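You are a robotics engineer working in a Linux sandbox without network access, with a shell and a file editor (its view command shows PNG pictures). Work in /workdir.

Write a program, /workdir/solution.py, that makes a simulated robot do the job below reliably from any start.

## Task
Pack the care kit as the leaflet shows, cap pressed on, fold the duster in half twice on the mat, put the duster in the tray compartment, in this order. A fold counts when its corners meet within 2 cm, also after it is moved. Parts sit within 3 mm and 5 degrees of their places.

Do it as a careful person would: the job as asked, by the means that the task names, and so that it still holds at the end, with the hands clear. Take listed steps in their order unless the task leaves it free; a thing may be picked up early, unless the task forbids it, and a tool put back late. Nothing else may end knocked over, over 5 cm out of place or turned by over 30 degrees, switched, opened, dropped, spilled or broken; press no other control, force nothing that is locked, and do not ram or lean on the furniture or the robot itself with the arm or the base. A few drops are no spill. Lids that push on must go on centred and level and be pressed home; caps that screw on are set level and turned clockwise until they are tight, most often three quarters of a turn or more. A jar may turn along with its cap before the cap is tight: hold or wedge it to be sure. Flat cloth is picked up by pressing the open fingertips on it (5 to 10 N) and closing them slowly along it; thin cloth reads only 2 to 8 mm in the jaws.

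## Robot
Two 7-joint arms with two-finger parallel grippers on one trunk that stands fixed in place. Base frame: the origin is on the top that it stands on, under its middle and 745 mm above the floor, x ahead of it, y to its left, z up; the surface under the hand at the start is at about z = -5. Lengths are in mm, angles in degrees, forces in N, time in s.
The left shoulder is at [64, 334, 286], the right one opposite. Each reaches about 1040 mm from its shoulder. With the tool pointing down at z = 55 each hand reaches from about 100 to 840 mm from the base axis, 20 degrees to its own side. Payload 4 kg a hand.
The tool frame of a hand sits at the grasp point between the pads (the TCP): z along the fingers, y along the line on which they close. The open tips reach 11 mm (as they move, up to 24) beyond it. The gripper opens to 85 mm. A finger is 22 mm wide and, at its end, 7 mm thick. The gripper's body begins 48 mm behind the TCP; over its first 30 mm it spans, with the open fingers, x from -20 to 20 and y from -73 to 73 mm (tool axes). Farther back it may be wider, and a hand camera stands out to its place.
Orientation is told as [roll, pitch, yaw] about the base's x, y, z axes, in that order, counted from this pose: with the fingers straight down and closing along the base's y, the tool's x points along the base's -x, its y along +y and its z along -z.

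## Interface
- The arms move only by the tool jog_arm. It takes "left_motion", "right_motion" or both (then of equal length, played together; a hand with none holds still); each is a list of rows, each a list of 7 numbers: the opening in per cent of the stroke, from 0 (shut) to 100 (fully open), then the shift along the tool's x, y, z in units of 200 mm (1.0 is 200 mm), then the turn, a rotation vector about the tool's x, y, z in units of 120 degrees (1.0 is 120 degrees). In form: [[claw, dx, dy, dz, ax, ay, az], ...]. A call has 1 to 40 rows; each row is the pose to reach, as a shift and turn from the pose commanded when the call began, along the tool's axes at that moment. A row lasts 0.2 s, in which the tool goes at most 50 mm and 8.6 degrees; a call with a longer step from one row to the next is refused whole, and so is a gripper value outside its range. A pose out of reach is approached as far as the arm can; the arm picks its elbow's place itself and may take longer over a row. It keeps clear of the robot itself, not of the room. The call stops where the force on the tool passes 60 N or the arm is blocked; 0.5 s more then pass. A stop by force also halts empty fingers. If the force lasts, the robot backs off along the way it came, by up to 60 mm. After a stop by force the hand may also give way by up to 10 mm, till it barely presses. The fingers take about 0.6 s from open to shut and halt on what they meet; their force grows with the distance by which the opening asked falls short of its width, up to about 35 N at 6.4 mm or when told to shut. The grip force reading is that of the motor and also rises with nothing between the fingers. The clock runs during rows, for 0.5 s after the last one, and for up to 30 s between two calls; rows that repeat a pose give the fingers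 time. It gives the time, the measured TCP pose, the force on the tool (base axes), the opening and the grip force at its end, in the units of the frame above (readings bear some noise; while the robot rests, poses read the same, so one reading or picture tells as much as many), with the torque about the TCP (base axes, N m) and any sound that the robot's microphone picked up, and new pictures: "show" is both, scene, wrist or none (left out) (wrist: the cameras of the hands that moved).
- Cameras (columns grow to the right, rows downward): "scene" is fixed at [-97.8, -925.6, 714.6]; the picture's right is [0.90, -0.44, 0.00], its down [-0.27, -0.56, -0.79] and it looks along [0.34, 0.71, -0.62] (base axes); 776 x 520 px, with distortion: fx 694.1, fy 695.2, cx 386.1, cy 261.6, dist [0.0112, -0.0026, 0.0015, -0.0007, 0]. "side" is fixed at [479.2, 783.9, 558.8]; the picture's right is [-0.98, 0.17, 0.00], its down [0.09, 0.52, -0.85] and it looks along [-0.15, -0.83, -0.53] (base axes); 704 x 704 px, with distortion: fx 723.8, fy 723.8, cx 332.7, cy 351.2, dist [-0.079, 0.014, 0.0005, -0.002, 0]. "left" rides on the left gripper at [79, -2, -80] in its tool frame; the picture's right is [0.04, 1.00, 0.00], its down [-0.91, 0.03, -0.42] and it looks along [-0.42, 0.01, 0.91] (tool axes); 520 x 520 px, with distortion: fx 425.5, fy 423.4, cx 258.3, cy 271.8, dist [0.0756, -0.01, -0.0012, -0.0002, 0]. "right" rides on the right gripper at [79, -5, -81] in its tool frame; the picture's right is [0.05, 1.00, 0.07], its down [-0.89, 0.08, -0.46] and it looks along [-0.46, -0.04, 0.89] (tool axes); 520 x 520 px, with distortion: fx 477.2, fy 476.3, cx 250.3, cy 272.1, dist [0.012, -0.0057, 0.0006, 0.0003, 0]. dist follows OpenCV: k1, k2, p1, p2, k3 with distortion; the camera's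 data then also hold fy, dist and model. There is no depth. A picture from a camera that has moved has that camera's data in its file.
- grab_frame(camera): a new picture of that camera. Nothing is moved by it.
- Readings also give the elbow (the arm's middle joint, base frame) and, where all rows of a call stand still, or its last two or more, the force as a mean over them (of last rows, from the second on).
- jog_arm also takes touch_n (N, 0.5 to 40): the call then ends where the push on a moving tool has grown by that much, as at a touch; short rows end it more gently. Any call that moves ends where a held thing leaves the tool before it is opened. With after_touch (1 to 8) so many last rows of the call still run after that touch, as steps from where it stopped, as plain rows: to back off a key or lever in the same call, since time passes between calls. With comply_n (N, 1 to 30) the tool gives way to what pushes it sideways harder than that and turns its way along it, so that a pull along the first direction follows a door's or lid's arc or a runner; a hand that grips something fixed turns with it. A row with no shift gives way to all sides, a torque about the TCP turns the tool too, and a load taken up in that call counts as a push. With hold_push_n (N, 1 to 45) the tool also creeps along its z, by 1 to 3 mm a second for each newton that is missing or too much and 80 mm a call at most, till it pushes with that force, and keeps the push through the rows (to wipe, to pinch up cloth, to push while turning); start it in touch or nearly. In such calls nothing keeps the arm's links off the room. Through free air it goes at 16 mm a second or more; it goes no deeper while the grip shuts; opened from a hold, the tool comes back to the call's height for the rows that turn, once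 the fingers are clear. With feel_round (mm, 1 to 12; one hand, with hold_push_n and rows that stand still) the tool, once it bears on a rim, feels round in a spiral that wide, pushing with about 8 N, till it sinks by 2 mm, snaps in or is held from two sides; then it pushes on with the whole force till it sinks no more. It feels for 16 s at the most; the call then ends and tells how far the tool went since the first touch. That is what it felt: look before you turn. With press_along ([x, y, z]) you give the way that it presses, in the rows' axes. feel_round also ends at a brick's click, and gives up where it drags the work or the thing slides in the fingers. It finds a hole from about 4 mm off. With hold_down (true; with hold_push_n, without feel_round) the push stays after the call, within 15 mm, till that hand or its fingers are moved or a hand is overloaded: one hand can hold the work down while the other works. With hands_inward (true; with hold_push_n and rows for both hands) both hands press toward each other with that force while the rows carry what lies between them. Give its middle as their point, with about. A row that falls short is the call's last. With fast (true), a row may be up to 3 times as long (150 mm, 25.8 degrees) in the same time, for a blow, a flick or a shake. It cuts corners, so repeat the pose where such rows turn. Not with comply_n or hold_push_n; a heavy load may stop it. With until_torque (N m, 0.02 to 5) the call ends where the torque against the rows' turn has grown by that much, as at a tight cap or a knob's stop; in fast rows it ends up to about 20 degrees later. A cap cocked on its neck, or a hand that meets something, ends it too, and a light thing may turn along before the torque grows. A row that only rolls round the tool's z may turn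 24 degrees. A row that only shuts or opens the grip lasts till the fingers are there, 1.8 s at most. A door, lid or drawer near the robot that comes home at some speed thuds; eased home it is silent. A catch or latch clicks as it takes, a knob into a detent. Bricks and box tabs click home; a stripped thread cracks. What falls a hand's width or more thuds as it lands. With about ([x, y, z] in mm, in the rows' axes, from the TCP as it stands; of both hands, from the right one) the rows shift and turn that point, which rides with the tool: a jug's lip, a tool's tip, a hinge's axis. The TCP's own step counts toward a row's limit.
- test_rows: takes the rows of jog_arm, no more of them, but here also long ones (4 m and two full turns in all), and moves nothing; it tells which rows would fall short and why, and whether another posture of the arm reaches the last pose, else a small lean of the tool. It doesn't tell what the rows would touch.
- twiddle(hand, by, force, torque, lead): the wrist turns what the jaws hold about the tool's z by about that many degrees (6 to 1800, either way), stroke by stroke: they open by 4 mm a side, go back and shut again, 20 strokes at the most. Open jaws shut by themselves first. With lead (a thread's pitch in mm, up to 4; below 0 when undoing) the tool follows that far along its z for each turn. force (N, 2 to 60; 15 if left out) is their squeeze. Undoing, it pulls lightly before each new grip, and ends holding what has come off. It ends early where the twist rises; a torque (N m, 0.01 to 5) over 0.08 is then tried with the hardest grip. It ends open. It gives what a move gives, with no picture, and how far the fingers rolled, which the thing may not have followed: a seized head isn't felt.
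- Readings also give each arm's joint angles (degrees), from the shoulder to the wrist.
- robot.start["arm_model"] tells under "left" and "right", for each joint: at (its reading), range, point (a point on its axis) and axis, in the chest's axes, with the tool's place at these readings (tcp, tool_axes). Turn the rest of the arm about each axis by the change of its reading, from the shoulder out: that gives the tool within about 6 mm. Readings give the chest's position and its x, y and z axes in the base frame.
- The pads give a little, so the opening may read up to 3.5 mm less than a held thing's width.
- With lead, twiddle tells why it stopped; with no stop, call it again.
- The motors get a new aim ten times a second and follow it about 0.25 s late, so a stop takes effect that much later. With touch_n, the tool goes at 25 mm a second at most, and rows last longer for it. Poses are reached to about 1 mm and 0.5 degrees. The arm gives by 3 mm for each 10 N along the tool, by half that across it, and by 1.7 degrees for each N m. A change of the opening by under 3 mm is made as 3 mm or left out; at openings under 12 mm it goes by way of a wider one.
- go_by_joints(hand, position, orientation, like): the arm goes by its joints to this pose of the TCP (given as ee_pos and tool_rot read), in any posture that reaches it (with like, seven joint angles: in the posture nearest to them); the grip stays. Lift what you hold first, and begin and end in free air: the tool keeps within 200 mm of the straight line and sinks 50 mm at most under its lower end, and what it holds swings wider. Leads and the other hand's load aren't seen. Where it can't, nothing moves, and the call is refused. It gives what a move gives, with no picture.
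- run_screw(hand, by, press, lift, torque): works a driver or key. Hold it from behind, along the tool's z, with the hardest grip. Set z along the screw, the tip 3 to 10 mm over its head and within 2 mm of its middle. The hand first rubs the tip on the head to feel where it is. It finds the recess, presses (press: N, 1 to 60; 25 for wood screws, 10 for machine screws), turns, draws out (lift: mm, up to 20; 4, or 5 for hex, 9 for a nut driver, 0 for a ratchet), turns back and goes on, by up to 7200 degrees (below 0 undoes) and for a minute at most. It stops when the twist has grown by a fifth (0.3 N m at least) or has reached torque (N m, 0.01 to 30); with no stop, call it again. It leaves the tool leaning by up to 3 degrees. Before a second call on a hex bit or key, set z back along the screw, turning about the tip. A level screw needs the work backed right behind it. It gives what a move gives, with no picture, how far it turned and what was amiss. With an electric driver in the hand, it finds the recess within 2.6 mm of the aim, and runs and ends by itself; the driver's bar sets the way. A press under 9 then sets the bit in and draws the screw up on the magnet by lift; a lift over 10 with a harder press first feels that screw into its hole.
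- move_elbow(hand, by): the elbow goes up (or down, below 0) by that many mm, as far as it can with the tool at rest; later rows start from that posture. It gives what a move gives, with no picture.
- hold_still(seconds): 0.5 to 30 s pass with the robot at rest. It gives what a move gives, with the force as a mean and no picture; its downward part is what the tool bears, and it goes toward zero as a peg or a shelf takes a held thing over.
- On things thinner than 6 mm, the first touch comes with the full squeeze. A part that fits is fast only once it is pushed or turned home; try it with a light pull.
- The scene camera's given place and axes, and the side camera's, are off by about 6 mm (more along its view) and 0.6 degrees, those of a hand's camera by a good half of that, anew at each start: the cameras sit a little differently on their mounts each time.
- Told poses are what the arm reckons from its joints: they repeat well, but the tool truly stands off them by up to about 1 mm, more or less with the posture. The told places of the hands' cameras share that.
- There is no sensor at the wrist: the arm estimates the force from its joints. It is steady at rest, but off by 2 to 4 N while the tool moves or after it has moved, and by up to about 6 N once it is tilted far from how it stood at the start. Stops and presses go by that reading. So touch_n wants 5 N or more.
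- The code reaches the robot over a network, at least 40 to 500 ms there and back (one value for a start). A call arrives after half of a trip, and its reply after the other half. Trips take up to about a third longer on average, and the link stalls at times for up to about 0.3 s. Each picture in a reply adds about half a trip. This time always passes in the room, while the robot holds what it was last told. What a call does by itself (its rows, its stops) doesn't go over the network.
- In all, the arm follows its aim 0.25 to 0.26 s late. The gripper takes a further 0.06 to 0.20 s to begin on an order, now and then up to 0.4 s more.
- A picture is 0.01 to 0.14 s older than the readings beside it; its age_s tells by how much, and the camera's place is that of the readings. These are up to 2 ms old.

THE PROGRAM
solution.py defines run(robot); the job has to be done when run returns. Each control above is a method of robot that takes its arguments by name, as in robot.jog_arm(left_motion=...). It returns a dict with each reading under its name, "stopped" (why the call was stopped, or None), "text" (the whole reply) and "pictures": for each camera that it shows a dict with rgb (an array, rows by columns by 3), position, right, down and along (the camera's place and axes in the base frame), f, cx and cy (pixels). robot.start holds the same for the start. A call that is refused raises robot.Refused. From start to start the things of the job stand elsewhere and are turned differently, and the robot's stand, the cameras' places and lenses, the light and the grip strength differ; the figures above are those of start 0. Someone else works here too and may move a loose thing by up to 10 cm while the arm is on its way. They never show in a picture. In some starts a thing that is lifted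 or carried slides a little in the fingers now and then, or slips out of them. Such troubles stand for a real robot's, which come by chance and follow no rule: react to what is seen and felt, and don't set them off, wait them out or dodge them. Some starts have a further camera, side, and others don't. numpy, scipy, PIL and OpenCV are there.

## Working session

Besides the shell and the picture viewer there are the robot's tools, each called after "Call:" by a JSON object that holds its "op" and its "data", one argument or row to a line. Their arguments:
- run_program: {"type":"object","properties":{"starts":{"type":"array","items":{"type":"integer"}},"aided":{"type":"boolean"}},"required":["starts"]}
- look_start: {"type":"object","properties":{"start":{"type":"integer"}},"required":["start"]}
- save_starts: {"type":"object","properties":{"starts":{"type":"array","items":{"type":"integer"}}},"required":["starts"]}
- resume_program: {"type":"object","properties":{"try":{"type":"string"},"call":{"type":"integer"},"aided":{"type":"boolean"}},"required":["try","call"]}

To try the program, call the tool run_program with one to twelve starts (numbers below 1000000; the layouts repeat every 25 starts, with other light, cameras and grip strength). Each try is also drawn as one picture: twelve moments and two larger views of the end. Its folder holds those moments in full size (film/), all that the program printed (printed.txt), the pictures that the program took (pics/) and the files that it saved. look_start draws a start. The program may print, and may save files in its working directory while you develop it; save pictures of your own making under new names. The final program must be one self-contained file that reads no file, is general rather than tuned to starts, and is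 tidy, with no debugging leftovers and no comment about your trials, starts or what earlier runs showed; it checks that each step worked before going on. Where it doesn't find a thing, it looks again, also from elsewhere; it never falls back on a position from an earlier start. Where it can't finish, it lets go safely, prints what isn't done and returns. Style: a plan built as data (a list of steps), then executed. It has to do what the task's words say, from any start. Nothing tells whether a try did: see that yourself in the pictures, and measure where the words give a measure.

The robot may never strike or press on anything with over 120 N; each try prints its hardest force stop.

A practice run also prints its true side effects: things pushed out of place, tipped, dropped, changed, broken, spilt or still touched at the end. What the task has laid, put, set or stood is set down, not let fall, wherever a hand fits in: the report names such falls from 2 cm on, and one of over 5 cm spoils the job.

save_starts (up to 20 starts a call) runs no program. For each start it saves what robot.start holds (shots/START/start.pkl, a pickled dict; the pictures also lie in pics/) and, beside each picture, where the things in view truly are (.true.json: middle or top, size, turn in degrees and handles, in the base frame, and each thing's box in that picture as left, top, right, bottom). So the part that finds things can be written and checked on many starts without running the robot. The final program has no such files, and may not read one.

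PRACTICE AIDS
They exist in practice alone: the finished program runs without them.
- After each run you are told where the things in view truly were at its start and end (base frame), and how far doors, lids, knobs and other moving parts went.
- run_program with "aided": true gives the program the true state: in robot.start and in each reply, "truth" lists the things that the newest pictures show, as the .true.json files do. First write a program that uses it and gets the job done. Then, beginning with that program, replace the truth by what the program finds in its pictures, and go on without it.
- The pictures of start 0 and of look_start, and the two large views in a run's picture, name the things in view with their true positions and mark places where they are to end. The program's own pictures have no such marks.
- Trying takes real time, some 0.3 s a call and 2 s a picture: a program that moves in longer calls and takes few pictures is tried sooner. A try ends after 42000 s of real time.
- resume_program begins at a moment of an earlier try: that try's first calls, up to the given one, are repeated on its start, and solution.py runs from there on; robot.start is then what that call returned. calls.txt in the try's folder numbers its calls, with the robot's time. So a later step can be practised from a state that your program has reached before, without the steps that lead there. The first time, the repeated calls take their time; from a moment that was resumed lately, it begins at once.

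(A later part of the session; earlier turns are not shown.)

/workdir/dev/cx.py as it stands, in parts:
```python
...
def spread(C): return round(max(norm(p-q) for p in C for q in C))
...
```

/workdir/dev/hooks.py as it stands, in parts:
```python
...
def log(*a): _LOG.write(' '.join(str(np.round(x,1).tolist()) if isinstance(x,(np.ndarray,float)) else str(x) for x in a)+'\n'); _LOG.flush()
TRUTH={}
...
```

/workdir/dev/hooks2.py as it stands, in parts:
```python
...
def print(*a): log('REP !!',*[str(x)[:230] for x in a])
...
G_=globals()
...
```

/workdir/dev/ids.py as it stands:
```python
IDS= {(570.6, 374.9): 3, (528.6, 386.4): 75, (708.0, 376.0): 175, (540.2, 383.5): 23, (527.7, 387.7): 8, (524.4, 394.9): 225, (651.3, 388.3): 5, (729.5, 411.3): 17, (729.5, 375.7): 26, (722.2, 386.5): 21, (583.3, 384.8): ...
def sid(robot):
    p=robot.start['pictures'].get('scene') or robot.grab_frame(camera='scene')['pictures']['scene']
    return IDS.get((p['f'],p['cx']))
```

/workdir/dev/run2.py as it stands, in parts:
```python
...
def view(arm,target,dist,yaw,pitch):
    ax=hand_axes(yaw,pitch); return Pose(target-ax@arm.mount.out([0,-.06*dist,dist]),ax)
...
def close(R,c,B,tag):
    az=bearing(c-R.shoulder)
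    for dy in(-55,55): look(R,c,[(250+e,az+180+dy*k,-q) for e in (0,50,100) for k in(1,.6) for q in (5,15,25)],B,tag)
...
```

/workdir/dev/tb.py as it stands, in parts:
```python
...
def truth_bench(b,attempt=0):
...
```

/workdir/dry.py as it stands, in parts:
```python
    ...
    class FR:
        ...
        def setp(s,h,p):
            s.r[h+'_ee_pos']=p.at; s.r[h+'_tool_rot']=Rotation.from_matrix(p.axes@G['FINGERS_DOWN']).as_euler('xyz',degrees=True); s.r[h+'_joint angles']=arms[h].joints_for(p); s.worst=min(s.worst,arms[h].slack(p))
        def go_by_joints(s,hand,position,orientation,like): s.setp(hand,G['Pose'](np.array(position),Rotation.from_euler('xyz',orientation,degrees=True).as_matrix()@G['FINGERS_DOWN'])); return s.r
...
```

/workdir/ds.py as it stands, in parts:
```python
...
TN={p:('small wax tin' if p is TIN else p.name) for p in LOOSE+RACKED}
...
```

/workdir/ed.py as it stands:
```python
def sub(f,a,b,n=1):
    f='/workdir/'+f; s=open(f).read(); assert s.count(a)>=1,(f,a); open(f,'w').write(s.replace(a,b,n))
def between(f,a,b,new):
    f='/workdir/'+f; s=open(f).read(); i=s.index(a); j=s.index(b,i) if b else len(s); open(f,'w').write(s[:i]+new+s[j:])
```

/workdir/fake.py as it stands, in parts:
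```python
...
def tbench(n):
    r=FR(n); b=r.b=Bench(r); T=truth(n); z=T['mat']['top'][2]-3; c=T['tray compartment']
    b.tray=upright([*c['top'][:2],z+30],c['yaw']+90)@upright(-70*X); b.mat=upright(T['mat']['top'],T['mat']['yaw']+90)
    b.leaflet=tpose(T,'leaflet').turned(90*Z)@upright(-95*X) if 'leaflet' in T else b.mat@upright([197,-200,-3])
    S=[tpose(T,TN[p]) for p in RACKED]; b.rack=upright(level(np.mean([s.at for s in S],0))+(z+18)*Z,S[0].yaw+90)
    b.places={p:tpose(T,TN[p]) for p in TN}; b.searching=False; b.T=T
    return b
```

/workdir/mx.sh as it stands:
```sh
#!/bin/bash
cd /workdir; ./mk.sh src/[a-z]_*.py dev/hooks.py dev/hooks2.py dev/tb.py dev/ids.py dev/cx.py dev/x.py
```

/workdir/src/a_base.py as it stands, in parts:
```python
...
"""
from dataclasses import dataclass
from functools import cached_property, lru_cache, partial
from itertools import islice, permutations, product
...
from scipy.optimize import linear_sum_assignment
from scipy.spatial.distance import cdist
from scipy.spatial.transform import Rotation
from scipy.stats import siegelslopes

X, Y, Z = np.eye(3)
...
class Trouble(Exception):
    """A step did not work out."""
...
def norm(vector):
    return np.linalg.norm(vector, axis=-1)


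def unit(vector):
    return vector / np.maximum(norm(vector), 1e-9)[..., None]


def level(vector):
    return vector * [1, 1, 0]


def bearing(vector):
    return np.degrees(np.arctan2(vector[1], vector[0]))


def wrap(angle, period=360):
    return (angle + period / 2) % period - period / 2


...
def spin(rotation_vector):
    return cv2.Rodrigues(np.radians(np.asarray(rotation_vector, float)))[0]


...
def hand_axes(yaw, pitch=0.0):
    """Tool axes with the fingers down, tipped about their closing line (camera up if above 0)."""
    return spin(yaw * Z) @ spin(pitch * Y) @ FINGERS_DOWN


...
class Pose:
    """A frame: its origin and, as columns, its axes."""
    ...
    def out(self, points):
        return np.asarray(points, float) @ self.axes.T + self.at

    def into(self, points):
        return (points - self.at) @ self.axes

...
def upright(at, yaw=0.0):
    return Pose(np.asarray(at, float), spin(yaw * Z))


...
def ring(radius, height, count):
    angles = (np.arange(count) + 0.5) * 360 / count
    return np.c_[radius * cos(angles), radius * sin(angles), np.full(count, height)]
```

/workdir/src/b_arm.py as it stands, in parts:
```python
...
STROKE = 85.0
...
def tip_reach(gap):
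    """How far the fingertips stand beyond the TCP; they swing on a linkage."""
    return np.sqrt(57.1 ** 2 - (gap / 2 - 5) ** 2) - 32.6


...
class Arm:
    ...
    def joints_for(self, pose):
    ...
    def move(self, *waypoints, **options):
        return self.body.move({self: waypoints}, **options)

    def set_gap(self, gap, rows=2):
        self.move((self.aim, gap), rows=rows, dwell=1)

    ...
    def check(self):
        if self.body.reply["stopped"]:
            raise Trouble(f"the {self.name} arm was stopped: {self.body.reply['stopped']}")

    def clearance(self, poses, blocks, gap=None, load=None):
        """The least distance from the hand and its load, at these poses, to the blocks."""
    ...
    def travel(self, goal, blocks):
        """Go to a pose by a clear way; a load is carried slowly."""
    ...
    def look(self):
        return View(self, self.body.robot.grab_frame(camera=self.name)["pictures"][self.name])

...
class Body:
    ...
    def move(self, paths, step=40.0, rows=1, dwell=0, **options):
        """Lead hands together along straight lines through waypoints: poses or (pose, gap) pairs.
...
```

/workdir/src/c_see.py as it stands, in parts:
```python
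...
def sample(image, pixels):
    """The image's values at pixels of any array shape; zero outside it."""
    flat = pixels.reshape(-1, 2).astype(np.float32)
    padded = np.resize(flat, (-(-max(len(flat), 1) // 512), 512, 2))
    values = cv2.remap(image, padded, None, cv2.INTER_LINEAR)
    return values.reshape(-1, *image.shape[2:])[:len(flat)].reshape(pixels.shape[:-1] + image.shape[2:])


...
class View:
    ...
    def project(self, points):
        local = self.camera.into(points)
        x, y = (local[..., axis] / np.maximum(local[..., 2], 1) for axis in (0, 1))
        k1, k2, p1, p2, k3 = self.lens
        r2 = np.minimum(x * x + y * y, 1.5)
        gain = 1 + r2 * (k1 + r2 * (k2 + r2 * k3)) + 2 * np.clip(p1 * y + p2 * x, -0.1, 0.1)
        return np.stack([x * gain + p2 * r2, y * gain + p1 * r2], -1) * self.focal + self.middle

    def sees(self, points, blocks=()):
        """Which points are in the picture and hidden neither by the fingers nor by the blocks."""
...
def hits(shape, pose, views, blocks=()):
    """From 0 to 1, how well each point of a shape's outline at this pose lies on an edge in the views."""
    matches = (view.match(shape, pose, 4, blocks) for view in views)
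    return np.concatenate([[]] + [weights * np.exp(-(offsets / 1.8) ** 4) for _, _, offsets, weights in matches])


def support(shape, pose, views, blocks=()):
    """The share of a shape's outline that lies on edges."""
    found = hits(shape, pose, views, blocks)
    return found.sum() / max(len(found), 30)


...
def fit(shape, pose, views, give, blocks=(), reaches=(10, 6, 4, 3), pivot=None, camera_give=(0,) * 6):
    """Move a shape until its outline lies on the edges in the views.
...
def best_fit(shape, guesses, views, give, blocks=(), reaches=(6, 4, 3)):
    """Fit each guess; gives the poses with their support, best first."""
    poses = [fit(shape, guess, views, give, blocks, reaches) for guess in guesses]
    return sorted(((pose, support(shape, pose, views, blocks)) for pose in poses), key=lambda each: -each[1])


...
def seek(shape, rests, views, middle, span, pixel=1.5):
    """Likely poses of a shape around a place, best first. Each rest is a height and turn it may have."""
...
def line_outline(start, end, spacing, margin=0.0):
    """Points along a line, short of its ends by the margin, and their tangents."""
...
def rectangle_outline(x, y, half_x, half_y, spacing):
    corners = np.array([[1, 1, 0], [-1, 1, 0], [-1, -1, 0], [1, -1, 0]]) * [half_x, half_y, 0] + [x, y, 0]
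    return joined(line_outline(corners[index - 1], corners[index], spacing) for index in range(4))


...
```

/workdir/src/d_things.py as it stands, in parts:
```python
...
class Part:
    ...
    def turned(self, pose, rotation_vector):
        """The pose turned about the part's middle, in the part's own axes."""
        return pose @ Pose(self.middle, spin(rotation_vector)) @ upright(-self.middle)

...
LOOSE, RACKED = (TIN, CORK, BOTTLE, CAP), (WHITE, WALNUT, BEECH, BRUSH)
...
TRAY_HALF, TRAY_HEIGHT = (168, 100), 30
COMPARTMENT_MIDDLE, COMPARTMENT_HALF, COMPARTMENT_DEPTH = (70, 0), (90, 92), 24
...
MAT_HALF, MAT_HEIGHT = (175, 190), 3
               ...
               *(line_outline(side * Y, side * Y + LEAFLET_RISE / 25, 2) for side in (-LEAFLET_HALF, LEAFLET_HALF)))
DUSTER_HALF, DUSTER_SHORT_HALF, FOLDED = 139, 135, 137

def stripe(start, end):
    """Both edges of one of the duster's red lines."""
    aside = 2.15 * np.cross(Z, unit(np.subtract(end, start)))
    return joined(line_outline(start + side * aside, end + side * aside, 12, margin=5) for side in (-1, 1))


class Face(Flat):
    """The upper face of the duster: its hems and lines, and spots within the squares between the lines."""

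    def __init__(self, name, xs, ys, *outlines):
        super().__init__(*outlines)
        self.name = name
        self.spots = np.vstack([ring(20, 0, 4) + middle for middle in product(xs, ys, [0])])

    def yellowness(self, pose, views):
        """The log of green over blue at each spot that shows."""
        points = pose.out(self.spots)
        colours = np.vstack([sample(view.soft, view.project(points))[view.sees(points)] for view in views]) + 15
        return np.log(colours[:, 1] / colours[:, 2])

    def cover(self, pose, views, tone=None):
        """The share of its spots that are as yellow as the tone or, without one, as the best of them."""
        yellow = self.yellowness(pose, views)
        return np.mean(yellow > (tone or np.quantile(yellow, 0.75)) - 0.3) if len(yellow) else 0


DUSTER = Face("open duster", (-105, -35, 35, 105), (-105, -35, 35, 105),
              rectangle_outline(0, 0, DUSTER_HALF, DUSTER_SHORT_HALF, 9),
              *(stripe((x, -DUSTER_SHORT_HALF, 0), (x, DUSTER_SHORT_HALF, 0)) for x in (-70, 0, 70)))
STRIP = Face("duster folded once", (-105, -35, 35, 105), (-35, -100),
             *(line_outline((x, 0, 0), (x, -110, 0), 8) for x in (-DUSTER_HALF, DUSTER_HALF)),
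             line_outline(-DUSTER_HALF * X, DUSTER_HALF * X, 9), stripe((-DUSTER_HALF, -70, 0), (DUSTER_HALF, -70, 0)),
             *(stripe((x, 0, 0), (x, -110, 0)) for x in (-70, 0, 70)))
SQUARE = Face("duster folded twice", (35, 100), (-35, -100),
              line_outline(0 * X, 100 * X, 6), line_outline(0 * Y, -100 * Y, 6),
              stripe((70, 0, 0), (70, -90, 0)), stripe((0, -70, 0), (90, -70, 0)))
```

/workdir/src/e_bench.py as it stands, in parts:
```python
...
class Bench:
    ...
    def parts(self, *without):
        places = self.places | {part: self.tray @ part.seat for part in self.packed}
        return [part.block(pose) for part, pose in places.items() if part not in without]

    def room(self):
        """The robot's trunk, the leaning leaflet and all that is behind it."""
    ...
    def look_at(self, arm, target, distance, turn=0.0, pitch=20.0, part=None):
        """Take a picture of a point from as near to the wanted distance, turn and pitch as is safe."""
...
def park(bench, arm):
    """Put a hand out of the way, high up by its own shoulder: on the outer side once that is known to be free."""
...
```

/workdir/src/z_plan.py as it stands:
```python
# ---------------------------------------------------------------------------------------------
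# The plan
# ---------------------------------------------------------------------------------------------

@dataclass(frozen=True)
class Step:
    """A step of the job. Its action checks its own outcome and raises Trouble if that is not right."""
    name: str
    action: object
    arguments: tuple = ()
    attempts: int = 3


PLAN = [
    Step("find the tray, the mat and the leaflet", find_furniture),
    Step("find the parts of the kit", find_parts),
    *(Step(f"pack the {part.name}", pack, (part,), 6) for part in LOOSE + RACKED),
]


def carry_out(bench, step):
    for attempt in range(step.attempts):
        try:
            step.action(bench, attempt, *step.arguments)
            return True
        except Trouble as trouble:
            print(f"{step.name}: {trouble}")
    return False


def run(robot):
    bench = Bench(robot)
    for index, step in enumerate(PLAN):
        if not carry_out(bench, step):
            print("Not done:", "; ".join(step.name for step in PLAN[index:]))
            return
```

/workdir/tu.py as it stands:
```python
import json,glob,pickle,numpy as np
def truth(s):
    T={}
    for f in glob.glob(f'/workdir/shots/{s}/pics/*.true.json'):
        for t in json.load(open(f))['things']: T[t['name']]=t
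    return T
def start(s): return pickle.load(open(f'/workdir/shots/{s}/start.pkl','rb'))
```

```bash
cd /workdir && cp dev/x.py old/x_rim.py && cat > src/g_cloth.py <<'E'
# ---------------------------------------------------------------------------------------------
# The duster: holding it
# ---------------------------------------------------------------------------------------------
# The hands hold the cloth along a line. The frame of such a line has its origin at the
# fingertips, y along the line and x along the way in which the fingers close.

PINCH_GAP, PLEAT_GAP = 55, 28
FLAP = 23    # how much of the cloth stands between the pads


def leaning(frame, x, z, lean=0.0):
    """A line at this place in a frame, with the hands leaning toward its x."""
    return frame @ Pose(x * X + z * Z, spin(lean * Y))


@dataclass(frozen=True)
class Hold:
    """Where along a line a hand holds it, and how the hand is turned."""
    arm: Arm
    place: float
    yaw: float

    def tool(self, line, gap=0.0):
        return line @ Pose(self.place * Y + tip_reach(gap) * Z, hand_axes(self.yaw))


@dataclass(frozen=True)
class Scoop:
    """A way to take an edge by its faces: the hand's lean, and the lower fingertip's x and z with the opening."""
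    lean: float
    stops: tuple

    def line(self, frame, x, z, gap):
        return leaning(frame, x, z, self.lean) @ upright(-gap / 2 * X)

    def lines(self, frame):
        return [self.line(frame, *stop) for stop in self.stops]

    def take(self, hold, frame):
        lead([hold], self.lines(frame)[:1], self.stops[0][2], step=20)
        for before, after in zip(self.stops, self.stops[1:]):
            rows = np.linspace(before, after, int(norm(np.subtract(after, before)) / 7.5) + 2)[1:]
            lead([hold], [self.line(frame, *row) for row in rows], rows[:, 2], dwell=1 if after[2] else 3)


RIM_SCOOP = Scoop(50, ((62, 20, 50), (62, -16, 50), (21, -16, 50), (21, -16, 27.5), (3, 5, 0)))
MAT_SCOOP = Scoop(30, ((38, 10, 70), (36, 3.8, 70), (6, 3.8, 70), (6, 7.8, 0)))


def plan_hold(bench, arm, options):
    """The first hold that can follow its lines, with those lines. Each option is a place and its lines."""
    blocks = bench.parts() + bench.room()
    for place, lines in options:
        best, most = None, 0
        for hold in (Hold(arm, place, 90), Hold(arm, place, -90)):
            tools = [hold.tool(line) for line in lines]
            slack, rolls = min(map(arm.slack, tools)), [arm.joints_for(tool)[6] for tool in tools]
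            if slack > most and abs(np.diff(rolls)).max() < 150 and arm.clearance(tools, blocks, PLEAT_GAP) > 3:
                best, most = hold, slack
        if best:
            return best, lines
    raise Trouble(f"the duster is out of the {arm.name} hand's reach")


def lead(holds, lines, gaps=0.0, **options):
    """Move the hands with their line through these poses and openings."""
    stops = list(zip(lines, np.broadcast_to(gaps, len(lines))))
    holds[0].arm.body.move({hold.arm: [(hold.tool(line, gap), gap) for line, gap in stops] for hold in holds}, **options)


def reach(bench, holds, line, gap):
    """Bring the open hands above a line."""
    for hold in holds:
        hold.arm.set_gap(gap)
        hold.arm.travel(hold.tool(line + 80 * Z, gap), bench.blocks(hold.arm))
    lead(holds, [line + 55 * Z], gap, step=30, dwell=1)


def pinch(holds, line):
    """Press the open fingertips on the cloth and close them slowly along it, which draws up a pleat."""
    body = holds[0].arm.body
    lead(holds, [line + 20 * Z], PINCH_GAP, step=30)
    lead(holds, [line + 4 * Z], PINCH_GAP, step=8, dwell=1)
    body.move({hold.arm: [hold.arm.aim] for hold in holds}, dwell=7, hold_push_n=8)
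    for rows in (7, 2, 2):
        if body.move({hold.arm: [(hold.arm.aim, PLEAT_GAP)] for hold in holds}, rows=rows, dwell=1, hold_push_n=8):
            break
    lead(holds, [line + 5 * Z], PLEAT_GAP, rows=3, dwell=1)
    lead(holds, [line + 3 * Z], rows=7, dwell=2)


def check_held(holds):
    for hold in holds:
        if hold.arm.gap < 0.7:
            raise Trouble(f"the {hold.arm.name} hand does not hold the duster")


def carry(holds, lines, step=12, dwell=0):
    """Lead the held cloth through these lines."""
    check_held(holds)
    lead(holds, lines, step=step, dwell=dwell)
    holds[0].arm.check()


def lay_off(holds, line, gap, aside, rise):
    """Open the hands while they give way toward the flap between the pads, and take them up."""
    way = unit(level(line.axes[:, 0]))
    lead(holds, [line + aside * way + rise * Z], gap, rows=4)
    lead(holds, [line + 2 * aside * way + 45 * Z], gap, step=10)


E
cat > src/h_fold.py <<'E'
# ---------------------------------------------------------------------------------------------
# The duster: folding and stowing
# ---------------------------------------------------------------------------------------------
# Lifted by a pleat along its middle, the duster hangs folded once and is laid down so. Its end is
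# then rested on the tray's rim, where a finger gets under both layers, and turned over to the other
# end. The paths give x and z of the held line, counted from where the corners come to lie.

FIRST_LAY = ((-56, 172), (-46, 154), (-22, 128), (12, 105), (57, 75), (88, 44), (106, 22), (117, 12))
RIM_RISES = (0, 0, 0, 3, 11, 19, 24, 27)
RIM_Y, RIM_HOLD_Y = 96, 83
TURN_OVER = ((0.06, 58), (0.25, 92), (0.5, 103), (0.75, 75), (0.9, 40), (1, 12))
LAST_LAY = ((-71, 90), (49, 85), (91, 50), (109, 22), (119, 10))
PINCH_PLACES, PLEAT_STRETCH = (113, 89, 66), 3


def find_cloth(bench, face, distance):
    """Look from two sides for the cloth's upper face, round where it should be. Gives the views."""
    park(bench, bench.left)
    bench.right.set_gap(STROKE)
    for farther in (0, 170):
        middle = bench.cloth.out(face.spots.mean(0))
        views = [view for turn in (-35, 35) for view in bench.look_at(bench.right, middle, distance + farther, turn, 10)]
        rests = [upright(bench.cloth.at[2] * Z, bench.cloth.yaw + turn) for turn in range(-40, 41, 2)]
        guesses = [bench.cloth] + seek(face, rests, views, middle, 350, 2)[:12] if views else []
        guesses = [guess for guess in guesses
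                   if norm(guess.at - bench.cloth.at) < 160 and cover(guess.out(face.spots), views, bench.cloth_tone) > 0.65]
        scored = best_fit(face, guesses[:6], views, (8, 8, 0, 0, 0, 4), reaches=(4, 3, 3))
        if scored and scored[0][1] > 0.3:
            bench.cloth = max(scored, key=lambda each: each[1] + cover(each[0].out(face.spots), views)
                              - cover(each[0].out(face.fringe), views, bench.cloth_tone or np.inf))[0]
            return views
    raise Trouble(f"the {face.name} was not found")


def check_fold(bench, _attempt, face):
    """Find the folded duster, and see that no layer of it sticks out."""
    views = find_cloth(bench, face, 330)
    if cover(bench.cloth.out(face.fringe), views, bench.cloth_tone) > 0.15:
        raise Trouble("the corners of the duster do not meet")


def check_unmoved(bench, face):
    """See from near by that the cloth still lies where it was found."""
    views = [bench.right.look()]
    pose = fit(face, bench.cloth, views, (3, 3, 2, 0, 0, 1), reaches=(8, 5, 3), pivot=bench.cloth.into(bench.right.pose.at))
    if support(face, pose, views) < 0.1:
        raise Trouble("the duster has been moved")


def on_mat(bench, x, y, yaw=0.0):
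    """A frame on the mat, given in that of the cloth."""
    return upright(level(bench.cloth.out([x, y, 0])) + bench.mat.at[2] * Z, bench.cloth.yaw + yaw)


def first_lay(bench, y, rises):
    """The lines that lay the doubled cloth in line with the compartment, its right end raised by so much."""
    hem = bench.tray @ upright([COMPARTMENT_MIDDLE[0] - FOLDED / 2, y, MAT_HEIGHT - TRAY_HEIGHT])
    return [leaning(hem @ Pose(rise / 2 * Z, spin(-rise / 4 * X)), x, z, 10 * (x + 56) / 173)
            for (x, z), rise in zip(FIRST_LAY, rises)]


def fold_first(bench, _attempt):
    """Fold the duster in half on the mat, and leave its right end on the rim of the compartment."""
    bench.cloth = bench.mat + Z
    views = find_cloth(bench, DUSTER, 470)
    bench.cloth_tone = np.median(yellowness(bench.cloth.out(DUSTER.spots), views))
    middle = on_mat(bench, 0, 0)
    flat = first_lay(bench, bench.tray.into(bench.mat.at)[1], np.zeros(len(FIRST_LAY)))
    propped = first_lay(bench, RIM_HOLD_Y + PINCH_PLACES[0] + PLEAT_STRETCH, RIM_RISES)
    way = [middle, middle + FIRST_LAY[0][1] * Z, *flat, *propped]
    holds = [plan_hold(bench, bench.right, [(-PINCH_PLACES[0], way)])[0],
             plan_hold(bench, bench.left, [(place, way) for place in PINCH_PLACES])[0]]
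    reach(bench, holds, middle, PINCH_GAP)
    check_unmoved(bench, DUSTER)
    pinch(holds, middle)
    holds = [replace(hold, place=hold.place + np.copysign(PLEAT_STRETCH, hold.place)) for hold in holds]
    for lift, lay in ((way[1:2], flat), ([flat[3] + 15 * Z, flat[2] + 45 * Z], propped)):
        carry(holds, lift)
        carry(holds, lay[:1], step=25, dwell=3)
        carry(holds, lay[1:], dwell=5)
    lay_off(holds, propped[-1], 45, 3, 10)
    lead(holds, [propped[-1] + 110 * Z], 45, step=25)
    corner = propped[-1].out([-FIRST_LAY[-1][0], DUSTER_HALF, 0])
    bench.cloth = upright(level(corner) + (bench.mat.at[2] + 2) * Z, bench.tray.yaw)


def turn_over(end, rim, lean):
    """The lines that take the cloth's end from the rim over to its other end, and away from there."""
    span = end.into(rim.at)[0]
    arc = [leaning(end, span + (FLAP - span) * share, z, RIM_SCOOP.lean + (lean - RIM_SCOOP.lean) * min(1, 1.25 * share))
           for share, z in TURN_OVER]
    return RIM_SCOOP.lines(rim)[:1] + arc + [leaning(end, FLAP - 18, 60, lean)]


def fold_second(bench, attempt):
    """Take the end that rests on the rim and lay it on the other end."""
    if attempt:
        find_cloth(bench, STRIP, 330)
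    end = on_mat(bench, FOLDED / 2, 0, -90)
    rim = bench.tray @ upright([bench.tray.into(end.out(240 * X))[0], RIM_Y, 0], -90)
    hold, lines = plan_hold(bench, bench.right, [(0, turn_over(end, rim, lean)) for lean in range(-25, 20, 5)])
    reach(bench, [hold], lines[0], RIM_SCOOP.stops[0][2])
    check_unmoved(bench, STRIP)
    RIM_SCOOP.take(hold, rim)
    carry([hold], lines[1:-2])
    carry([hold], lines[-2:-1], step=8, dwell=1)
    lay_off([hold], lines[-2], 13, -8, 3)
    bench.cloth = bench.cloth + 3 * Z


def stow(bench, attempt):
    """Take the folded duster by its second crease and draw it over the rim into the compartment."""
    if attempt:
        find_cloth(bench, SQUARE, 330)
    crease = on_mat(bench, FOLDED / 2, FLAP - DUSTER_HALF - 3, -90)
    end = bench.tray @ upright([COMPARTMENT_MIDDLE[0], FOLDED / 2 - 6, -COMPARTMENT_DEPTH], -90)
    way = [leaning(crease, -20, 70)] + [leaning(end, x, z, max(0, 0.18 * (x + 21))) for x, z in LAST_LAY]
    hold, lines = plan_hold(bench, bench.right, [(0, MAT_SCOOP.lines(crease) + way)])
    reach(bench, [hold], lines[0], MAT_SCOOP.stops[0][2])
    check_unmoved(bench, SQUARE)
    MAT_SCOOP.take(hold, crease)
    carry([hold], way)
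    lay_off([hold], way[-1], hold.arm.gap + 11, 6.5, 3)
    bench.cloth = end @ upright([0, -FOLDED / 2, 5], 90)


def check_stowed(bench, attempt):
    """See that the duster lies within the compartment and is still folded."""
    check_fold(bench, attempt, SQUARE)
    corners = bench.tray.into(bench.cloth.out(list(product((0, FOLDED), (0, -FOLDED), [0]))))
    if (abs(corners[:, :2] - COMPARTMENT_MIDDLE) > np.add(COMPARTMENT_HALF, 3)).any():
        raise Trouble("the duster is not within the compartment")


E
cat > t.py <<'E'
from ed import *
f='src/d_things.py'
between(f,"class Face(Flat):",None,'''class Face(Flat):
    """The upper face of the duster: its hems and lines, spots between the lines, and a fringe of spots beside it."""

    def __init__(self, name, xs, ys, outlines, fringe):
        super().__init__(*outlines)
        self.name = name
        self.spots = np.vstack([ring(20, 0, 4) + middle for middle in product(xs, ys, [0])])
        self.fringe = np.vstack([line_outline((*a, 0), (*b, 0), 15)[0] for a, b in zip(fringe, fringe[1:])])


def yellowness(points, views):
    """The log of green over blue at each point that shows."""
    colours = np.vstack([sample(view.soft, view.project(points))[view.sees(points)] for view in views]) + 15
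    return np.log(colours[:, 1] / colours[:, 2])


def cover(points, views, tone=None):
    """The share of the points that are as yellow as the tone or, without one, as the best of them."""
    yellow = yellowness(points, views)
    return np.mean(yellow > (tone or np.quantile(yellow, 0.75)) - 0.3) if len(yellow) else 0


DUSTER = Face("open duster", (-105, -35, 35, 105), (-105, -35, 35, 105),
              [rectangle_outline(0, 0, DUSTER_HALF, DUSTER_SHORT_HALF, 9),
               *(stripe((x, -DUSTER_SHORT_HALF, 0), (x, DUSTER_SHORT_HALF, 0)) for x in (-70, 0, 70))],
              [(-161, -161), (-161, 161), (161, 161)])
# Once the duster is folded, its frame is at its near left corner.
STRIP = Face("duster folded once", (35, 100), (-35, -105, -160),
             [line_outline(0 * X, 110 * X, 6), line_outline(0 * Y, -190 * Y, 8), stripe((70, 0, 0), (70, -190, 0)),
              *(stripe((0, y, 0), (110, y, 0)) for y in (-70, -140))],
             [(-22, -170), (-22, 22), (158, 22), (158, -170)])
SQUARE = Face("duster folded twice", (35, 100), (-35, -100),
              [line_outline(0 * X, 100 * X, 6), line_outline(0 * Y, -100 * Y, 6),
               stripe((70, 0, 0), (70, -110, 0)), stripe((0, -70, 0), (110, -70, 0))],
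              [(-22, -156), (-22, 22), (156, 22), (156, -156), (-22, -156)])


''')
sub(f,"139, 135, 137","139, 135, 138")
f='src/a_base.py'
sub(f,"from dataclasses import dataclass","from dataclasses import dataclass, replace"); sub(f,"lru_cache, partial","lru_cache"); sub(f,"from scipy.spatial.distance import cdist\n",""); sub(f,"from scipy.stats import siegelslopes\n","")
f='src/z_plan.py'
sub(f,"LOOSE + RACKED),\n","""LOOSE + RACKED),
    Step("fold the duster in half", fold_first),
    Step("check the first fold", check_fold, (STRIP,), 2),
    Step("fold the duster in half again", fold_second),
    Step("check the second fold", check_fold, (SQUARE,), 2),
    Step("put the duster in the compartment", stow),
    Step("check the duster in the compartment", check_stowed, (), 2),
""")
E
python3 t.py
cat > dev/x.py <<'E'
I_=lambda a:str(np.round(a).astype(int).tolist()).replace(' ','')
TC=lambda:np.array(TRUTH['duster']['own_corners'])
def cloth_bench(b,attempt=0):
    G_['B_']=b; truth_bench(b); b.packed=list(TN); G_['V']=VARS.get(sid(b.body.robot),{}); G_.update(V); log('REP > V',*V.items())
_fc=find_cloth
def find_cloth(b,face,d):
    if 'DRY' in G_:
        if face is DUSTER: C=TC(); b.cloth=upright(C.mean(0),b.mat.yaw+wrap(bearing(C[3]-C[0])-b.mat.yaw,90))
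        return [b.right.look()]
    was=b.cloth; v=_fc(b,face,d); C=TC()
    log('REP >',face.name[-5:],spread(C) if spread(C)<150 else '',I_(b.cloth.into(C)[:,:2]),'d',I_(was.into(b.cloth.at)[:2]),'s%.2f c%.2f f%.2f'%(support(face,b.cloth,v),cover(b.cloth.out(face.spots),v,b.cloth_tone),cover(b.cloth.out(face.fringe),v,b.cloth_tone or 9))); return v
def check_unmoved(b,face):
    v=[b.right.look()]; p=fit(face,b.cloth,v,(3,3,2,0,0,1),reaches=(8,5,3),pivot=b.cloth.into(b.right.pose.at)); G_['UM']='um%.2f/%d'%(support(face,p,v),len(hits(face,p,v)))
_pinch=pinch
def pinch(H,l): _pinch(H,l); log('REP > pinch',UM,*[(h.place,h.arm.gap) for h in H])
_take=Scoop.take
def take(s,h,fr):
    if s is MAT_SCOOP and SCAN and 'DRY' not in G_:
        o=[]; S=list(SCAN.items()); k=V.get('k',0)
        for n,sc in S[k:]+S[:k]:
            _take(sc,h,fr); h.arm.look(); g=h.arm.gap; lead([h],[leaning(fr,0,45,10),leaning(fr,6,22,20),leaning(fr,8,10,25)],step=10); lay_off([h],leaning(fr,8,10,25),g+11,6.5,3); h.arm.look()
            C=fr.into(TC()); fr=fr@upright([C[:,0].mean()+119,0,0]); o+=['%s:%.1f/%d'%(n,g,C[1:3,0].mean()-C[::3,0].mean())]
        log('REP > scan',*o)
    _take(s,h,fr); h.arm.look(); log('REP > scoop',UM,h.arm.gap)
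Scoop.take=take
PLAN=[Step('bench',cloth_bench)]+[replace(s,attempts=1) for s in PLAN if 'duster' in s.name or 'fold' in s.name]
SCAN=dict(A=MAT_SCOOP,B=Scoop(30,((38,10,70),(36,3.8,70),(12,3.8,70),(12,7.8,0))),C=Scoop(40,((38,10,60),(36,4.9,60),(6,4.9,60),(6,8,0))),
  D=Scoop(30,((38,10,70),(36,3.8,70),(4,3.8,70),(10,3.8,30),(14,5,0))),E=Scoop(40,((38,10,50),(36,4.9,50),(10,4.9,50),(10,6,0))),F=Scoop(35,((38,10,70),(36,4.3,70),(-2,4.3,70),(-2,7.8,0))))
VARS={3:dict(k=1),18:dict(k=2),6:dict(k=3),12:dict(k=4),5:dict(k=5),21:dict(k=4)}
E
./mx.sh; python3 dry.py '(0,2,3,5,6,12,18,21)' 2>&1 | tail -8
```

```text
0 slack 8.6 [] 
2 slack 6.8 ['REP !! put the duster in the compartment: the right arm has no clear way', 'REP !! Not done: put the duster in the compartment; check the duster in the compartment'] 
3 slack 0.1 [] 
5 slack -2.4 ['REP !! put the duster in the compartment: the right arm has no clear way', 'REP !! Not done: put the duster in the compartment; check the duster in the compartment'] 
6 slack 11.8 ['REP !! put the duster in the compartment: the right arm has no clear way', 'REP !! Not done: put the duster in the compartment; check the duster in the compartment'] 
12 slack 2.1 ['REP !! put the duster in the compartment: the right arm has no clear way', 'REP !! Not done: put the duster in the compartment; check the duster in the compartment'] 
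18 slack 11.8 ["REP !! fold the duster in half: the duster is out of the left hand's reach", 'REP !! Not done: fold the duster in half; check the first fold; fold the duster in half again; check the second fold; put the duster in the compartmen'] 
21 slack 6.5 ['REP !! put the duster in the compartment: the right arm has no clear way', 'REP !! Not done: put the duster in the compartment; check the duster in the compartment'] 
```

```bash
cd /workdir && cat > t.py <<'E'
from ed import *
sub('dev/x.py',"        return [b.right.look()]\n","        park(b,b.left); return b.look_at(b.right,b.cloth.at,d,35,10)\n")
sub('dry.py',"s.worst=min(s.worst,arms[h].slack(p))","s.worst=min(s.worst,arms[h].slack(p)); arms[h].slack(p)<0 and print(h,p.at.round(),arms[h].joints_for(p).round(),[f.name for f in traceback.extract_stack()][-7:-3])")
E
python3 t.py; ./mx.sh; python3 dry.py '(2,5,6,12)' 2>&1 | tail -8; cat > t18.py <<'E'
exec(open('fake.py').read())
for n in range(25):
    b=tbench(n); o=[]
    for dy in (0,-40):
        fl=first_lay(b,b.tray.into(b.mat.at)[1]+dy,np.zeros(8)); o+=[[round(max(b.left.slack(Hold(b.left,116,y).tool(l)) for y in(90,-90))) for l in fl[:4]]]
    if min(o[0])<4: print(n,o)
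E
python3 t18.py
```

```text
numpy/_core/fromnumeric.py:3860: RuntimeWarning: Mean of empty slice.
  return _methods._mean(a, axis=axis, dtype=dtype,
numpy/_core/_methods.py:144: RuntimeWarning: invalid value encountered in divide
  ret = ret.dtype.type(ret / rcount)
2 slack 4.5 [] 
5 slack 0.9 [] 
6 slack 11.8 [] 
12 slack 2.1 [] 
```

```bash
cd /workdir && cat > t18.py <<'E'
exec(open('fake.py').read())
for n in (18,3):
    b=tbench(n); b.packed=list(TN); fl=first_lay(b,b.tray.into(b.mat.at)[1],np.zeros(8))+first_lay(b,199,RIM_RISES)
    C=np.array(b.T['duster']['own_corners']); du=upright(level(C.mean(0))+b.mat.at[2]*Z,b.mat.yaw+wrap(bearing(C[3]-C[0])-b.mat.yaw,90)); fl=[du,du+172*Z]+fl
    for y in (90,-90):
        T=[Hold(b.left,66,y).tool(l) for l in fl]; print(n,y,[round(b.left.slack(t)) for t in T],[round(b.left.joints_for(t)[6]) for t in T[::3]],round(b.left.clearance(T,b.parts()+b.room(),28)))
E
python3 t18.py
```

```text
18 90 [2, 16, 13, 13, 15, 20, 29, 35, 39, 42, 20, 19, 21, 26, 33, 38, 42, 43] [65, 82, 86, 87, 62, 82] -1
18 -90 [2, 16, 13, 13, 15, 20, 29, 35, 39, 42, 20, 19, 21, 26, 33, 38, 42, 43] [-115, -98, -94, -93, -118, -98] -1
3 90 [4, 18, 12, 12, 13, 17, 24, 30, 33, 36, 24, 23, 24, 27, 32, 36, 39, 41] [58, 57, 72, 77, 45, 71] 29
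3 -90 [4, 18, 12, 12, 13, 17, 24, 30, 33, 36, 24, 23, 24, 27, 32, 36, 39, 41] [-122, -123, -108, -103, -135, -109] 29
```

```bash
cd /workdir && cat > t.py <<'E'
from ed import *
f='src/h_fold.py'
between(f,"def first_lay(","def fold_first",'''def first_lay(hem, rises):
    """The lines that lay the doubled cloth down from its hem outward, its right end raised by so much."""
    return [leaning(hem @ Pose(rise / 2 * Z, spin(-rise / 4 * X)), x, z, 10 * (x + 56) / 173)
            for (x, z), rise in zip(FIRST_LAY, rises)]


def hem_by_rim(bench):
    """The middle of the doubled cloth's hem when it lies on the mat, with its end on the compartment's rim."""
    hem = bench.tray @ upright([COMPARTMENT_MIDDLE[0] - FOLDED / 2, RIM_HOLD_Y + PINCH_PLACES[0] + PLEAT_STRETCH,
                                MAT_HEIGHT - TRAY_HEIGHT])
    beyond_mat = bench.mat.into(hem.out([FOLDED + 8, DUSTER_HALF, 0]))[0] - MAT_HALF[0]
    return hem @ upright(-np.clip(beyond_mat, 0, 18) * X)


''')
between(f,"    flat = first_lay(","    way = [middle",'''    flat = first_lay(bench.mat @ upright([-20, -20, 0]), np.zeros(len(FIRST_LAY)))
    propped = first_lay(hem_by_rim(bench), RIM_RISES)
''')
between(f,"    corner = propped[-1].out(","\n\ndef turn_over","    bench.cloth = hem_by_rim(bench) @ upright([-3, DUSTER_HALF, 2])\n")
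E
python3 t.py; ./mx.sh; python3 dry.py '(3,18,21)' 2>/dev/null
```

```text
3 slack 0.1 [] 
18 slack 0.0 ["REP !! put the duster in the compartment: the duster is out of the right hand's reach", 'REP !! Not done: put the duster in the compartment; check the duster in the compartment'] 
21 slack 9.5 [] 
```

Call:
{"op": "run_program", "data": {
  "starts": [0,3,18,6,12,5],
  "aided": true
}}

```text
start 0: the program ran to its end; ended at 258 s after 137 calls; force stops 0; side effects: none; picture: runs/049_start0/film.png
truly, at the start (base frame, mm): small wax tin middle [188.0, -312.0, 9.0], turned 12.0 degrees; cork block middle [263.0, -353.0, 12.0], turned -151.0 degrees; oil bottle middle [489.0, -401.0, 37.0], turned 14.0 degrees; wax brush middle [296.0, -426.0, 44.0], turned -85.0 degrees; beech wax stick middle [396.0, -418.0, 29.0], turned -85.0 degrees; walnut wax stick middle [446.0, -413.0, 29.0], turned -85.0 degrees; white wax stick middle [346.0, -422.0, 29.0], turned -85.0 degrees; bottle cap middle [341.0, -558.0, 4.0], turned 50.0 degrees; duster middle [384.0, 146.0, 0.0], its own corners [[222.0, 251.0, -1.0], [274.0, -15.0, -1.0], [547.0, 39.0, -1.0], [495.0, 305.0, -1.0]], 99% lying open; mat top [373.0, 133.0, -2.0], turned -85.0 degrees; tray compartment top [469.0, -162.0, 1.0], turned -82.0 degrees; wooden tray middle [400.0, -171.0, 10.0], turned -82.0 degrees; leaflet middle [680.0, -34.0, 128.0], turned -85.0 degrees
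truly, at the end (base frame, mm): small wax tin middle [188.0, -312.0, 9.0], turned 12.0 degrees; cork block middle [263.0, -353.0, 12.0], turned -151.0 degrees; oil bottle middle [489.0, -401.0, 37.0], turned 14.0 degrees; wax brush middle [296.0, -426.0, 44.0], turned -85.0 degrees; beech wax stick middle [396.0, -418.0, 29.0], turned -85.0 degrees; walnut wax stick middle [446.0, -413.0, 29.0], turned -85.0 degrees; white wax stick middle [346.0, -422.0, 29.0], turned -85.0 degrees; bottle cap middle [341.0, -558.0, 4.0], turned 50.0 degrees; duster middle [466.0, -161.0, 4.0], its own corners [[392.0, -89.0, 3.0], [394.0, -122.0, 4.0], [393.0, -126.0, 5.0], [392.0, -90.0, 2.0]], 29% lying open; mat top [373.0, 133.0, -2.0], turned -85.0 degrees; tray compartment top [471.0, -160.0, 1.0], turned -83.0 degrees; wooden tray middle [401.0, -169.0, 10.0], turned -83.0 degrees; leaflet middle [680.0, -34.0, 128.0], turned -85.0 degrees

start 3: the program ran to its end; ended at 154 s after 50 calls; force stops 0; side effects: none; picture: runs/049_start3/film.png
truly, at the start (base frame, mm): small wax tin middle [231.0, -447.0, 11.0], turned 121.0 degrees; cork block middle [536.0, -396.0, 14.0], turned 16.0 degrees; oil bottle middle [305.0, -275.0, 39.0], turned -171.0 degrees; wax brush middle [423.0, -360.0, 46.0], turned -83.0 degrees; beech wax stick middle [274.0, -377.0, 31.0], turned -83.0 degrees; walnut wax stick middle [373.0, -366.0, 31.0], turned -83.0 degrees; white wax stick middle [323.0, -371.0, 31.0], turned -83.0 degrees; bottle cap middle [156.0, -240.0, 6.0], turned 165.0 degrees; duster middle [333.0, 204.0, 1.0], its own corners [[160.0, 289.0, 1.0], [243.0, 32.0, 1.0], [507.0, 117.0, 1.0], [424.0, 375.0, 1.0]], 99% lying open; mat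 top [334.0, 184.0, 0.0], turned -83.0 degrees; tray compartment top [448.0, -114.0, 3.0], turned -80.0 degrees; leaflet middle [649.0, 14.0, 130.0], turned -83.0 degrees; wooden tray middle [379.0, -126.0, 12.0], turned -80.0 degrees
truly, at the end (base frame, mm): small wax tin middle [231.0, -447.0, 11.0], turned 121.0 degrees; cork block middle [536.0, -396.0, 14.0], turned 16.0 degrees; oil bottle middle [305.0, -275.0, 39.0], turned -171.0 degrees; wax brush middle [423.0, -360.0, 46.0], turned -83.0 degrees; beech wax stick middle [274.0, -377.0, 31.0], turned -83.0 degrees; walnut wax stick middle [373.0, -366.0, 31.0], turned -83.0 degrees; white wax stick middle [323.0, -371.0, 31.0], turned -83.0 degrees; bottle cap middle [156.0, -240.0, 6.0], turned 165.0 degrees; duster middle [408.0, 74.0, 6.0], its own corners [[319.0, 196.0, 2.0], [364.0, -57.0, 8.0], [366.0, -56.0, 6.0], [323.0, 196.0, 1.0]], 48% lying open; mat top [334.0, 184.0, 0.0], turned -83.0 degrees; tray compartment top [448.0, -114.0, 3.0], turned -80.0 degrees; wooden tray middle [379.0, -126.0, 12.0], turned -80.0 degrees; leaflet middle [649.0, 14.0, 130.0], turned -83.0 degrees

start 18: the program ran to its end; ended at 38 s after 15 calls; force stops 0; side effects: none; picture: runs/049_start18/film.png
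truly, at the start (base frame, mm): small wax tin middle [519.0, -257.0, 7.0], turned -101.0 degrees; cork block middle [213.0, -293.0, 10.0], turned 66.0 degrees; oil bottle middle [359.0, -273.0, 35.0], turned 131.0 degrees; wax brush middle [185.0, -344.0, 42.0], turned -88.0 degrees; beech wax stick middle [335.0, -340.0, 27.0], turned -88.0 degrees; walnut wax stick middle [235.0, -343.0, 27.0], turned -88.0 degrees; white wax stick middle [285.0, -341.0, 27.0], turned -88.0 degrees; bottle cap middle [392.0, -395.0, 2.0], turned 71.0 degrees; duster middle [309.0, 195.0, -3.0], its own corners [[151.0, 307.0, -3.0], [192.0, 40.0, -3.0], [466.0, 82.0, -3.0], [425.0, 350.0, -3.0]], 99% lying open; mat top [294.0, 209.0, -4.0], turned -88.0 degrees; tray compartment top [376.0, -118.0, -1.0], turned -95.0 degrees; leaflet middle [594.0, 13.0, 126.0], turned -88.0 degrees; wooden tray middle [306.0, -113.0, 8.0], turned -95.0 degrees
truly, at the end (base frame, mm): small wax tin middle [519.0, -257.0, 7.0], turned -101.0 degrees; cork block middle [213.0, -293.0, 10.0], turned 66.0 degrees; oil bottle middle [359.0, -273.0, 35.0], turned 131.0 degrees; wax brush middle [185.0, -344.0, 42.0], turned -88.0 degrees; beech wax stick middle [335.0, -340.0, 27.0], turned -88.0 degrees; walnut wax stick middle [235.0, -343.0, 27.0], turned -88.0 degrees; white wax stick middle [285.0, -341.0, 27.0], turned -88.0 degrees; bottle cap middle [392.0, -395.0, 2.0], turned 71.0 degrees; duster middle [309.0, 195.0, -3.0], its own corners [[151.0, 307.0, -3.0], [192.0, 40.0, -3.0], [466.0, 82.0, -3.0], [425.0, 350.0, -3.0]], 99% lying open; mat top [294.0, 209.0, -4.0], turned -88.0 degrees; tray compartment top [376.0, -118.0, -1.0], turned -95.0 degrees; wooden tray middle [306.0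, -113.0, 8.0], turned -95.0 degrees; leaflet middle [594.0, 13.0, 126.0], turned -88.0 degrees

start 6: the program ran to its end; ended at 249 s after 127 calls; force stops 0; side effects: ck duster is still touched; picture: runs/049_start6/film.png
truly, at the start (base frame, mm): small wax tin middle [123.0, -623.0, 7.0], turned -41.0 degrees; cork block middle [447.0, -633.0, 10.0], turned -60.0 degrees; oil bottle middle [256.0, -679.0, 35.0], turned -60.0 degrees; wax brush middle [383.0, -582.0, 42.0], turned -92.0 degrees; beech wax stick middle [233.0, -578.0, 27.0], turned -92.0 degrees; walnut wax stick middle [333.0, -581.0, 27.0], turned -92.0 degrees; white wax stick middle [283.0, -579.0, 27.0], turned -92.0 degrees; bottle cap middle [562.0, -585.0, 2.0], turned 167.0 degrees; duster middle [356.0, -42.0, -2.0], its own corners [[204.0, 78.0, -3.0], [231.0, -191.0, -3.0], [507.0, -164.0, -3.0], [481.0, 106.0, -3.0]], 99% lying open; mat top [375.0, -32.0, -4.0], turned -92.0 degrees; tray compartment top [432.0, -381.0, -1.0], turned -93.0 degrees; leaflet middle [662.0, -246.0, 126.0], turned -92.0 degrees; wooden tray middle [362.0, -378.0, 8.0], turned -93.0 degrees
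truly, at the end (base frame, mm): small wax tin middle [123.0, -623.0, 7.0], turned -41.0 degrees; cork block middle [447.0, -633.0, 10.0], turned -60.0 degrees; oil bottle middle [256.0, -679.0, 35.0], turned -60.0 degrees; wax brush middle [383.0, -582.0, 42.0], turned -92.0 degrees; beech wax stick middle [233.0, -578.0, 27.0], turned -92.0 degrees; walnut wax stick middle [333.0, -581.0, 27.0], turned -92.0 degrees; white wax stick middle [283.0, -579.0, 27.0], turned -92.0 degrees; bottle cap middle [562.0, -585.0, 2.0], turned 167.0 degrees; duster middle [436.0, -174.0, 1.0], its own corners [[371.0, -90.0, -3.0], [361.0, -122.0, 4.0], [389.0, -127.0, 15.0], [371.0, -114.0, -3.0]], 28% lying open; mat top [375.0, -32.0, -4.0], turned -92.0 degrees; tray compartment top [447.0, -333.0, -1.0], turned -86.0 degrees; wooden tray middle [377.0, -338.0, 8.0], turned -86.0 degrees; leaflet middle [662.0, -246.0, 126.0], turned -92.0 degrees

start 12: the program ran to its end; ended at 259 s after 128 calls; force stops 0; side effects: none; picture: runs/049_start12/film.png
truly, at the start (base frame, mm): small wax tin middle [677.0, -493.0, 12.0], turned -166.0 degrees; cork block middle [428.0, -532.0, 15.0], turned -44.0 degrees; oil bottle middle [730.0, -245.0, 40.0], turned -137.0 degrees; wax brush middle [602.0, -433.0, 47.0], turned -43.0 degrees; beech wax stick middle [670.0, -360.0, 32.0], turned -43.0 degrees; walnut wax stick middle [636.0, -396.0, 32.0], turned -43.0 degrees; white wax stick middle [568.0, -470.0, 32.0], turned -43.0 degrees; bottle cap middle [778.0, -207.0, 7.0], turned -150.0 degrees; duster middle [266.0, -37.0, 2.0], its own corners [[75.0, -70.0, 2.0], [293.0, -229.0, 2.0], [458.0, -6.0, 2.0], [239.0, 155.0, 2.0]], 99% lying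 open; mat top [248.0, -6.0, 1.0], turned -43.0 degrees; tray compartment top [532.0, -177.0, 4.0], turned -41.0 degrees; leaflet middle [598.0, 72.0, 131.0], turned -43.0 degrees; wooden tray middle [485.0, -230.0, 13.0], turned -41.0 degrees
truly, at the end (base frame, mm): small wax tin middle [677.0, -493.0, 12.0], turned -166.0 degrees; cork block middle [428.0, -532.0, 15.0], turned -44.0 degrees; oil bottle middle [730.0, -245.0, 40.0], turned -137.0 degrees; wax brush middle [602.0, -433.0, 47.0], turned -43.0 degrees; beech wax stick middle [670.0, -360.0, 32.0], turned -43.0 degrees; walnut wax stick middle [636.0, -396.0, 32.0], turned -43.0 degrees; white wax stick middle [568.0, -470.0, 32.0], turned -43.0 degrees; bottle cap middle [778.0, -207.0, 7.0], turned -150.0 degrees; duster middle [363.0, -32.0, 3.0], its own corners [[259.0, -32.0, 3.0], [283.0, -43.0, 4.0], [286.0, -47.0, 4.0], [260.0, -32.0, 2.0]], 30% lying open; mat top [248.0, -6.0, 1.0], turned -43.0 degrees; tray compartment top [518.0, -154.0, 4.0], turned -37.0 degrees; wooden tray middle [476.0, -210.0, 13.0], turned -37.0 degrees; leaflet middle [598.0, 72.0, 131.0], turned -43.0 degrees

start 5: the program ran to its end; ended at 273 s after 126 calls; force stops 0; side effects: ck tray tipped; ck tray is still touched; picture: runs/049_start5/film.png
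truly, at the start (base frame, mm): small wax tin middle [502.0, -208.0, 12.0], turned 178.0 degrees; cork block middle [349.0, -372.0, 15.0], turned -129.0 degrees; oil bottle middle [574.0, -225.0, 40.0], turned 164.0 degrees; wax brush middle [331.0, -317.0, 47.0], turned -84.0 degrees; beech wax stick middle [381.0, -312.0, 32.0], turned -84.0 degrees; walnut wax stick middle [282.0, -322.0, 32.0], turned -84.0 degrees; white wax stick middle [431.0, -306.0, 32.0], turned -84.0 degrees; bottle cap middle [258.0, -371.0, 6.0], turned 93.0 degrees; duster middle [331.0, 259.0, 2.0], its own corners [[161.0, 352.0, 1.0], [233.0, 91.0, 1.0], [501.0, 165.0, 1.0], [429.0, 427.0, 1.0]], 99% lying open; mat top [346.0, 238.0, 1.0], turned -84.0 degrees; tray compartment top [446.0, -64.0, 4.0], turned -81.0 degrees; leaflet middle [660.0, 66.0, 131.0], turned -84.0 degrees; wooden tray middle [377.0, -75.0, 13.0], turned -81.0 degrees
truly, at the end (base frame, mm): small wax tin middle [502.0, -208.0, 12.0], turned 178.0 degrees; cork block middle [349.0, -372.0, 15.0], turned -129.0 degrees; oil bottle middle [574.0, -225.0, 40.0], turned 164.0 degrees; wax brush middle [331.0, -317.0, 47.0], turned -84.0 degrees; beech wax stick middle [381.0, -312.0, 32.0], turned -84.0 degrees; walnut wax stick middle [282.0, -322.0, 32.0], turned -84.0 degrees; white wax stick middle [431.0, -306.0, 32.0], turned -84.0 degrees; bottle cap middle [258.0, -371.0, 6.0], turned 93.0 degrees; duster middle [407.0, 145.0, 4.0], its own corners [[336.0, 207.0, 3.0], [340.0, 211.0, 4.0], [323.0, 166.0, 2.0], [337.0, 211.0, 1.0]], 28% lying open; mat top [346.0, 238.0, 1.0], turned -84.0 degrees; tray compartment top [443.0, -16.0, 69.0], turned -84.0 degrees; wooden tray middle [372.0, -18.0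, 76.0], turned -84.0 degrees; leaflet middle [660.0, 66.0, 131.0], turned -84.0 degrees
```

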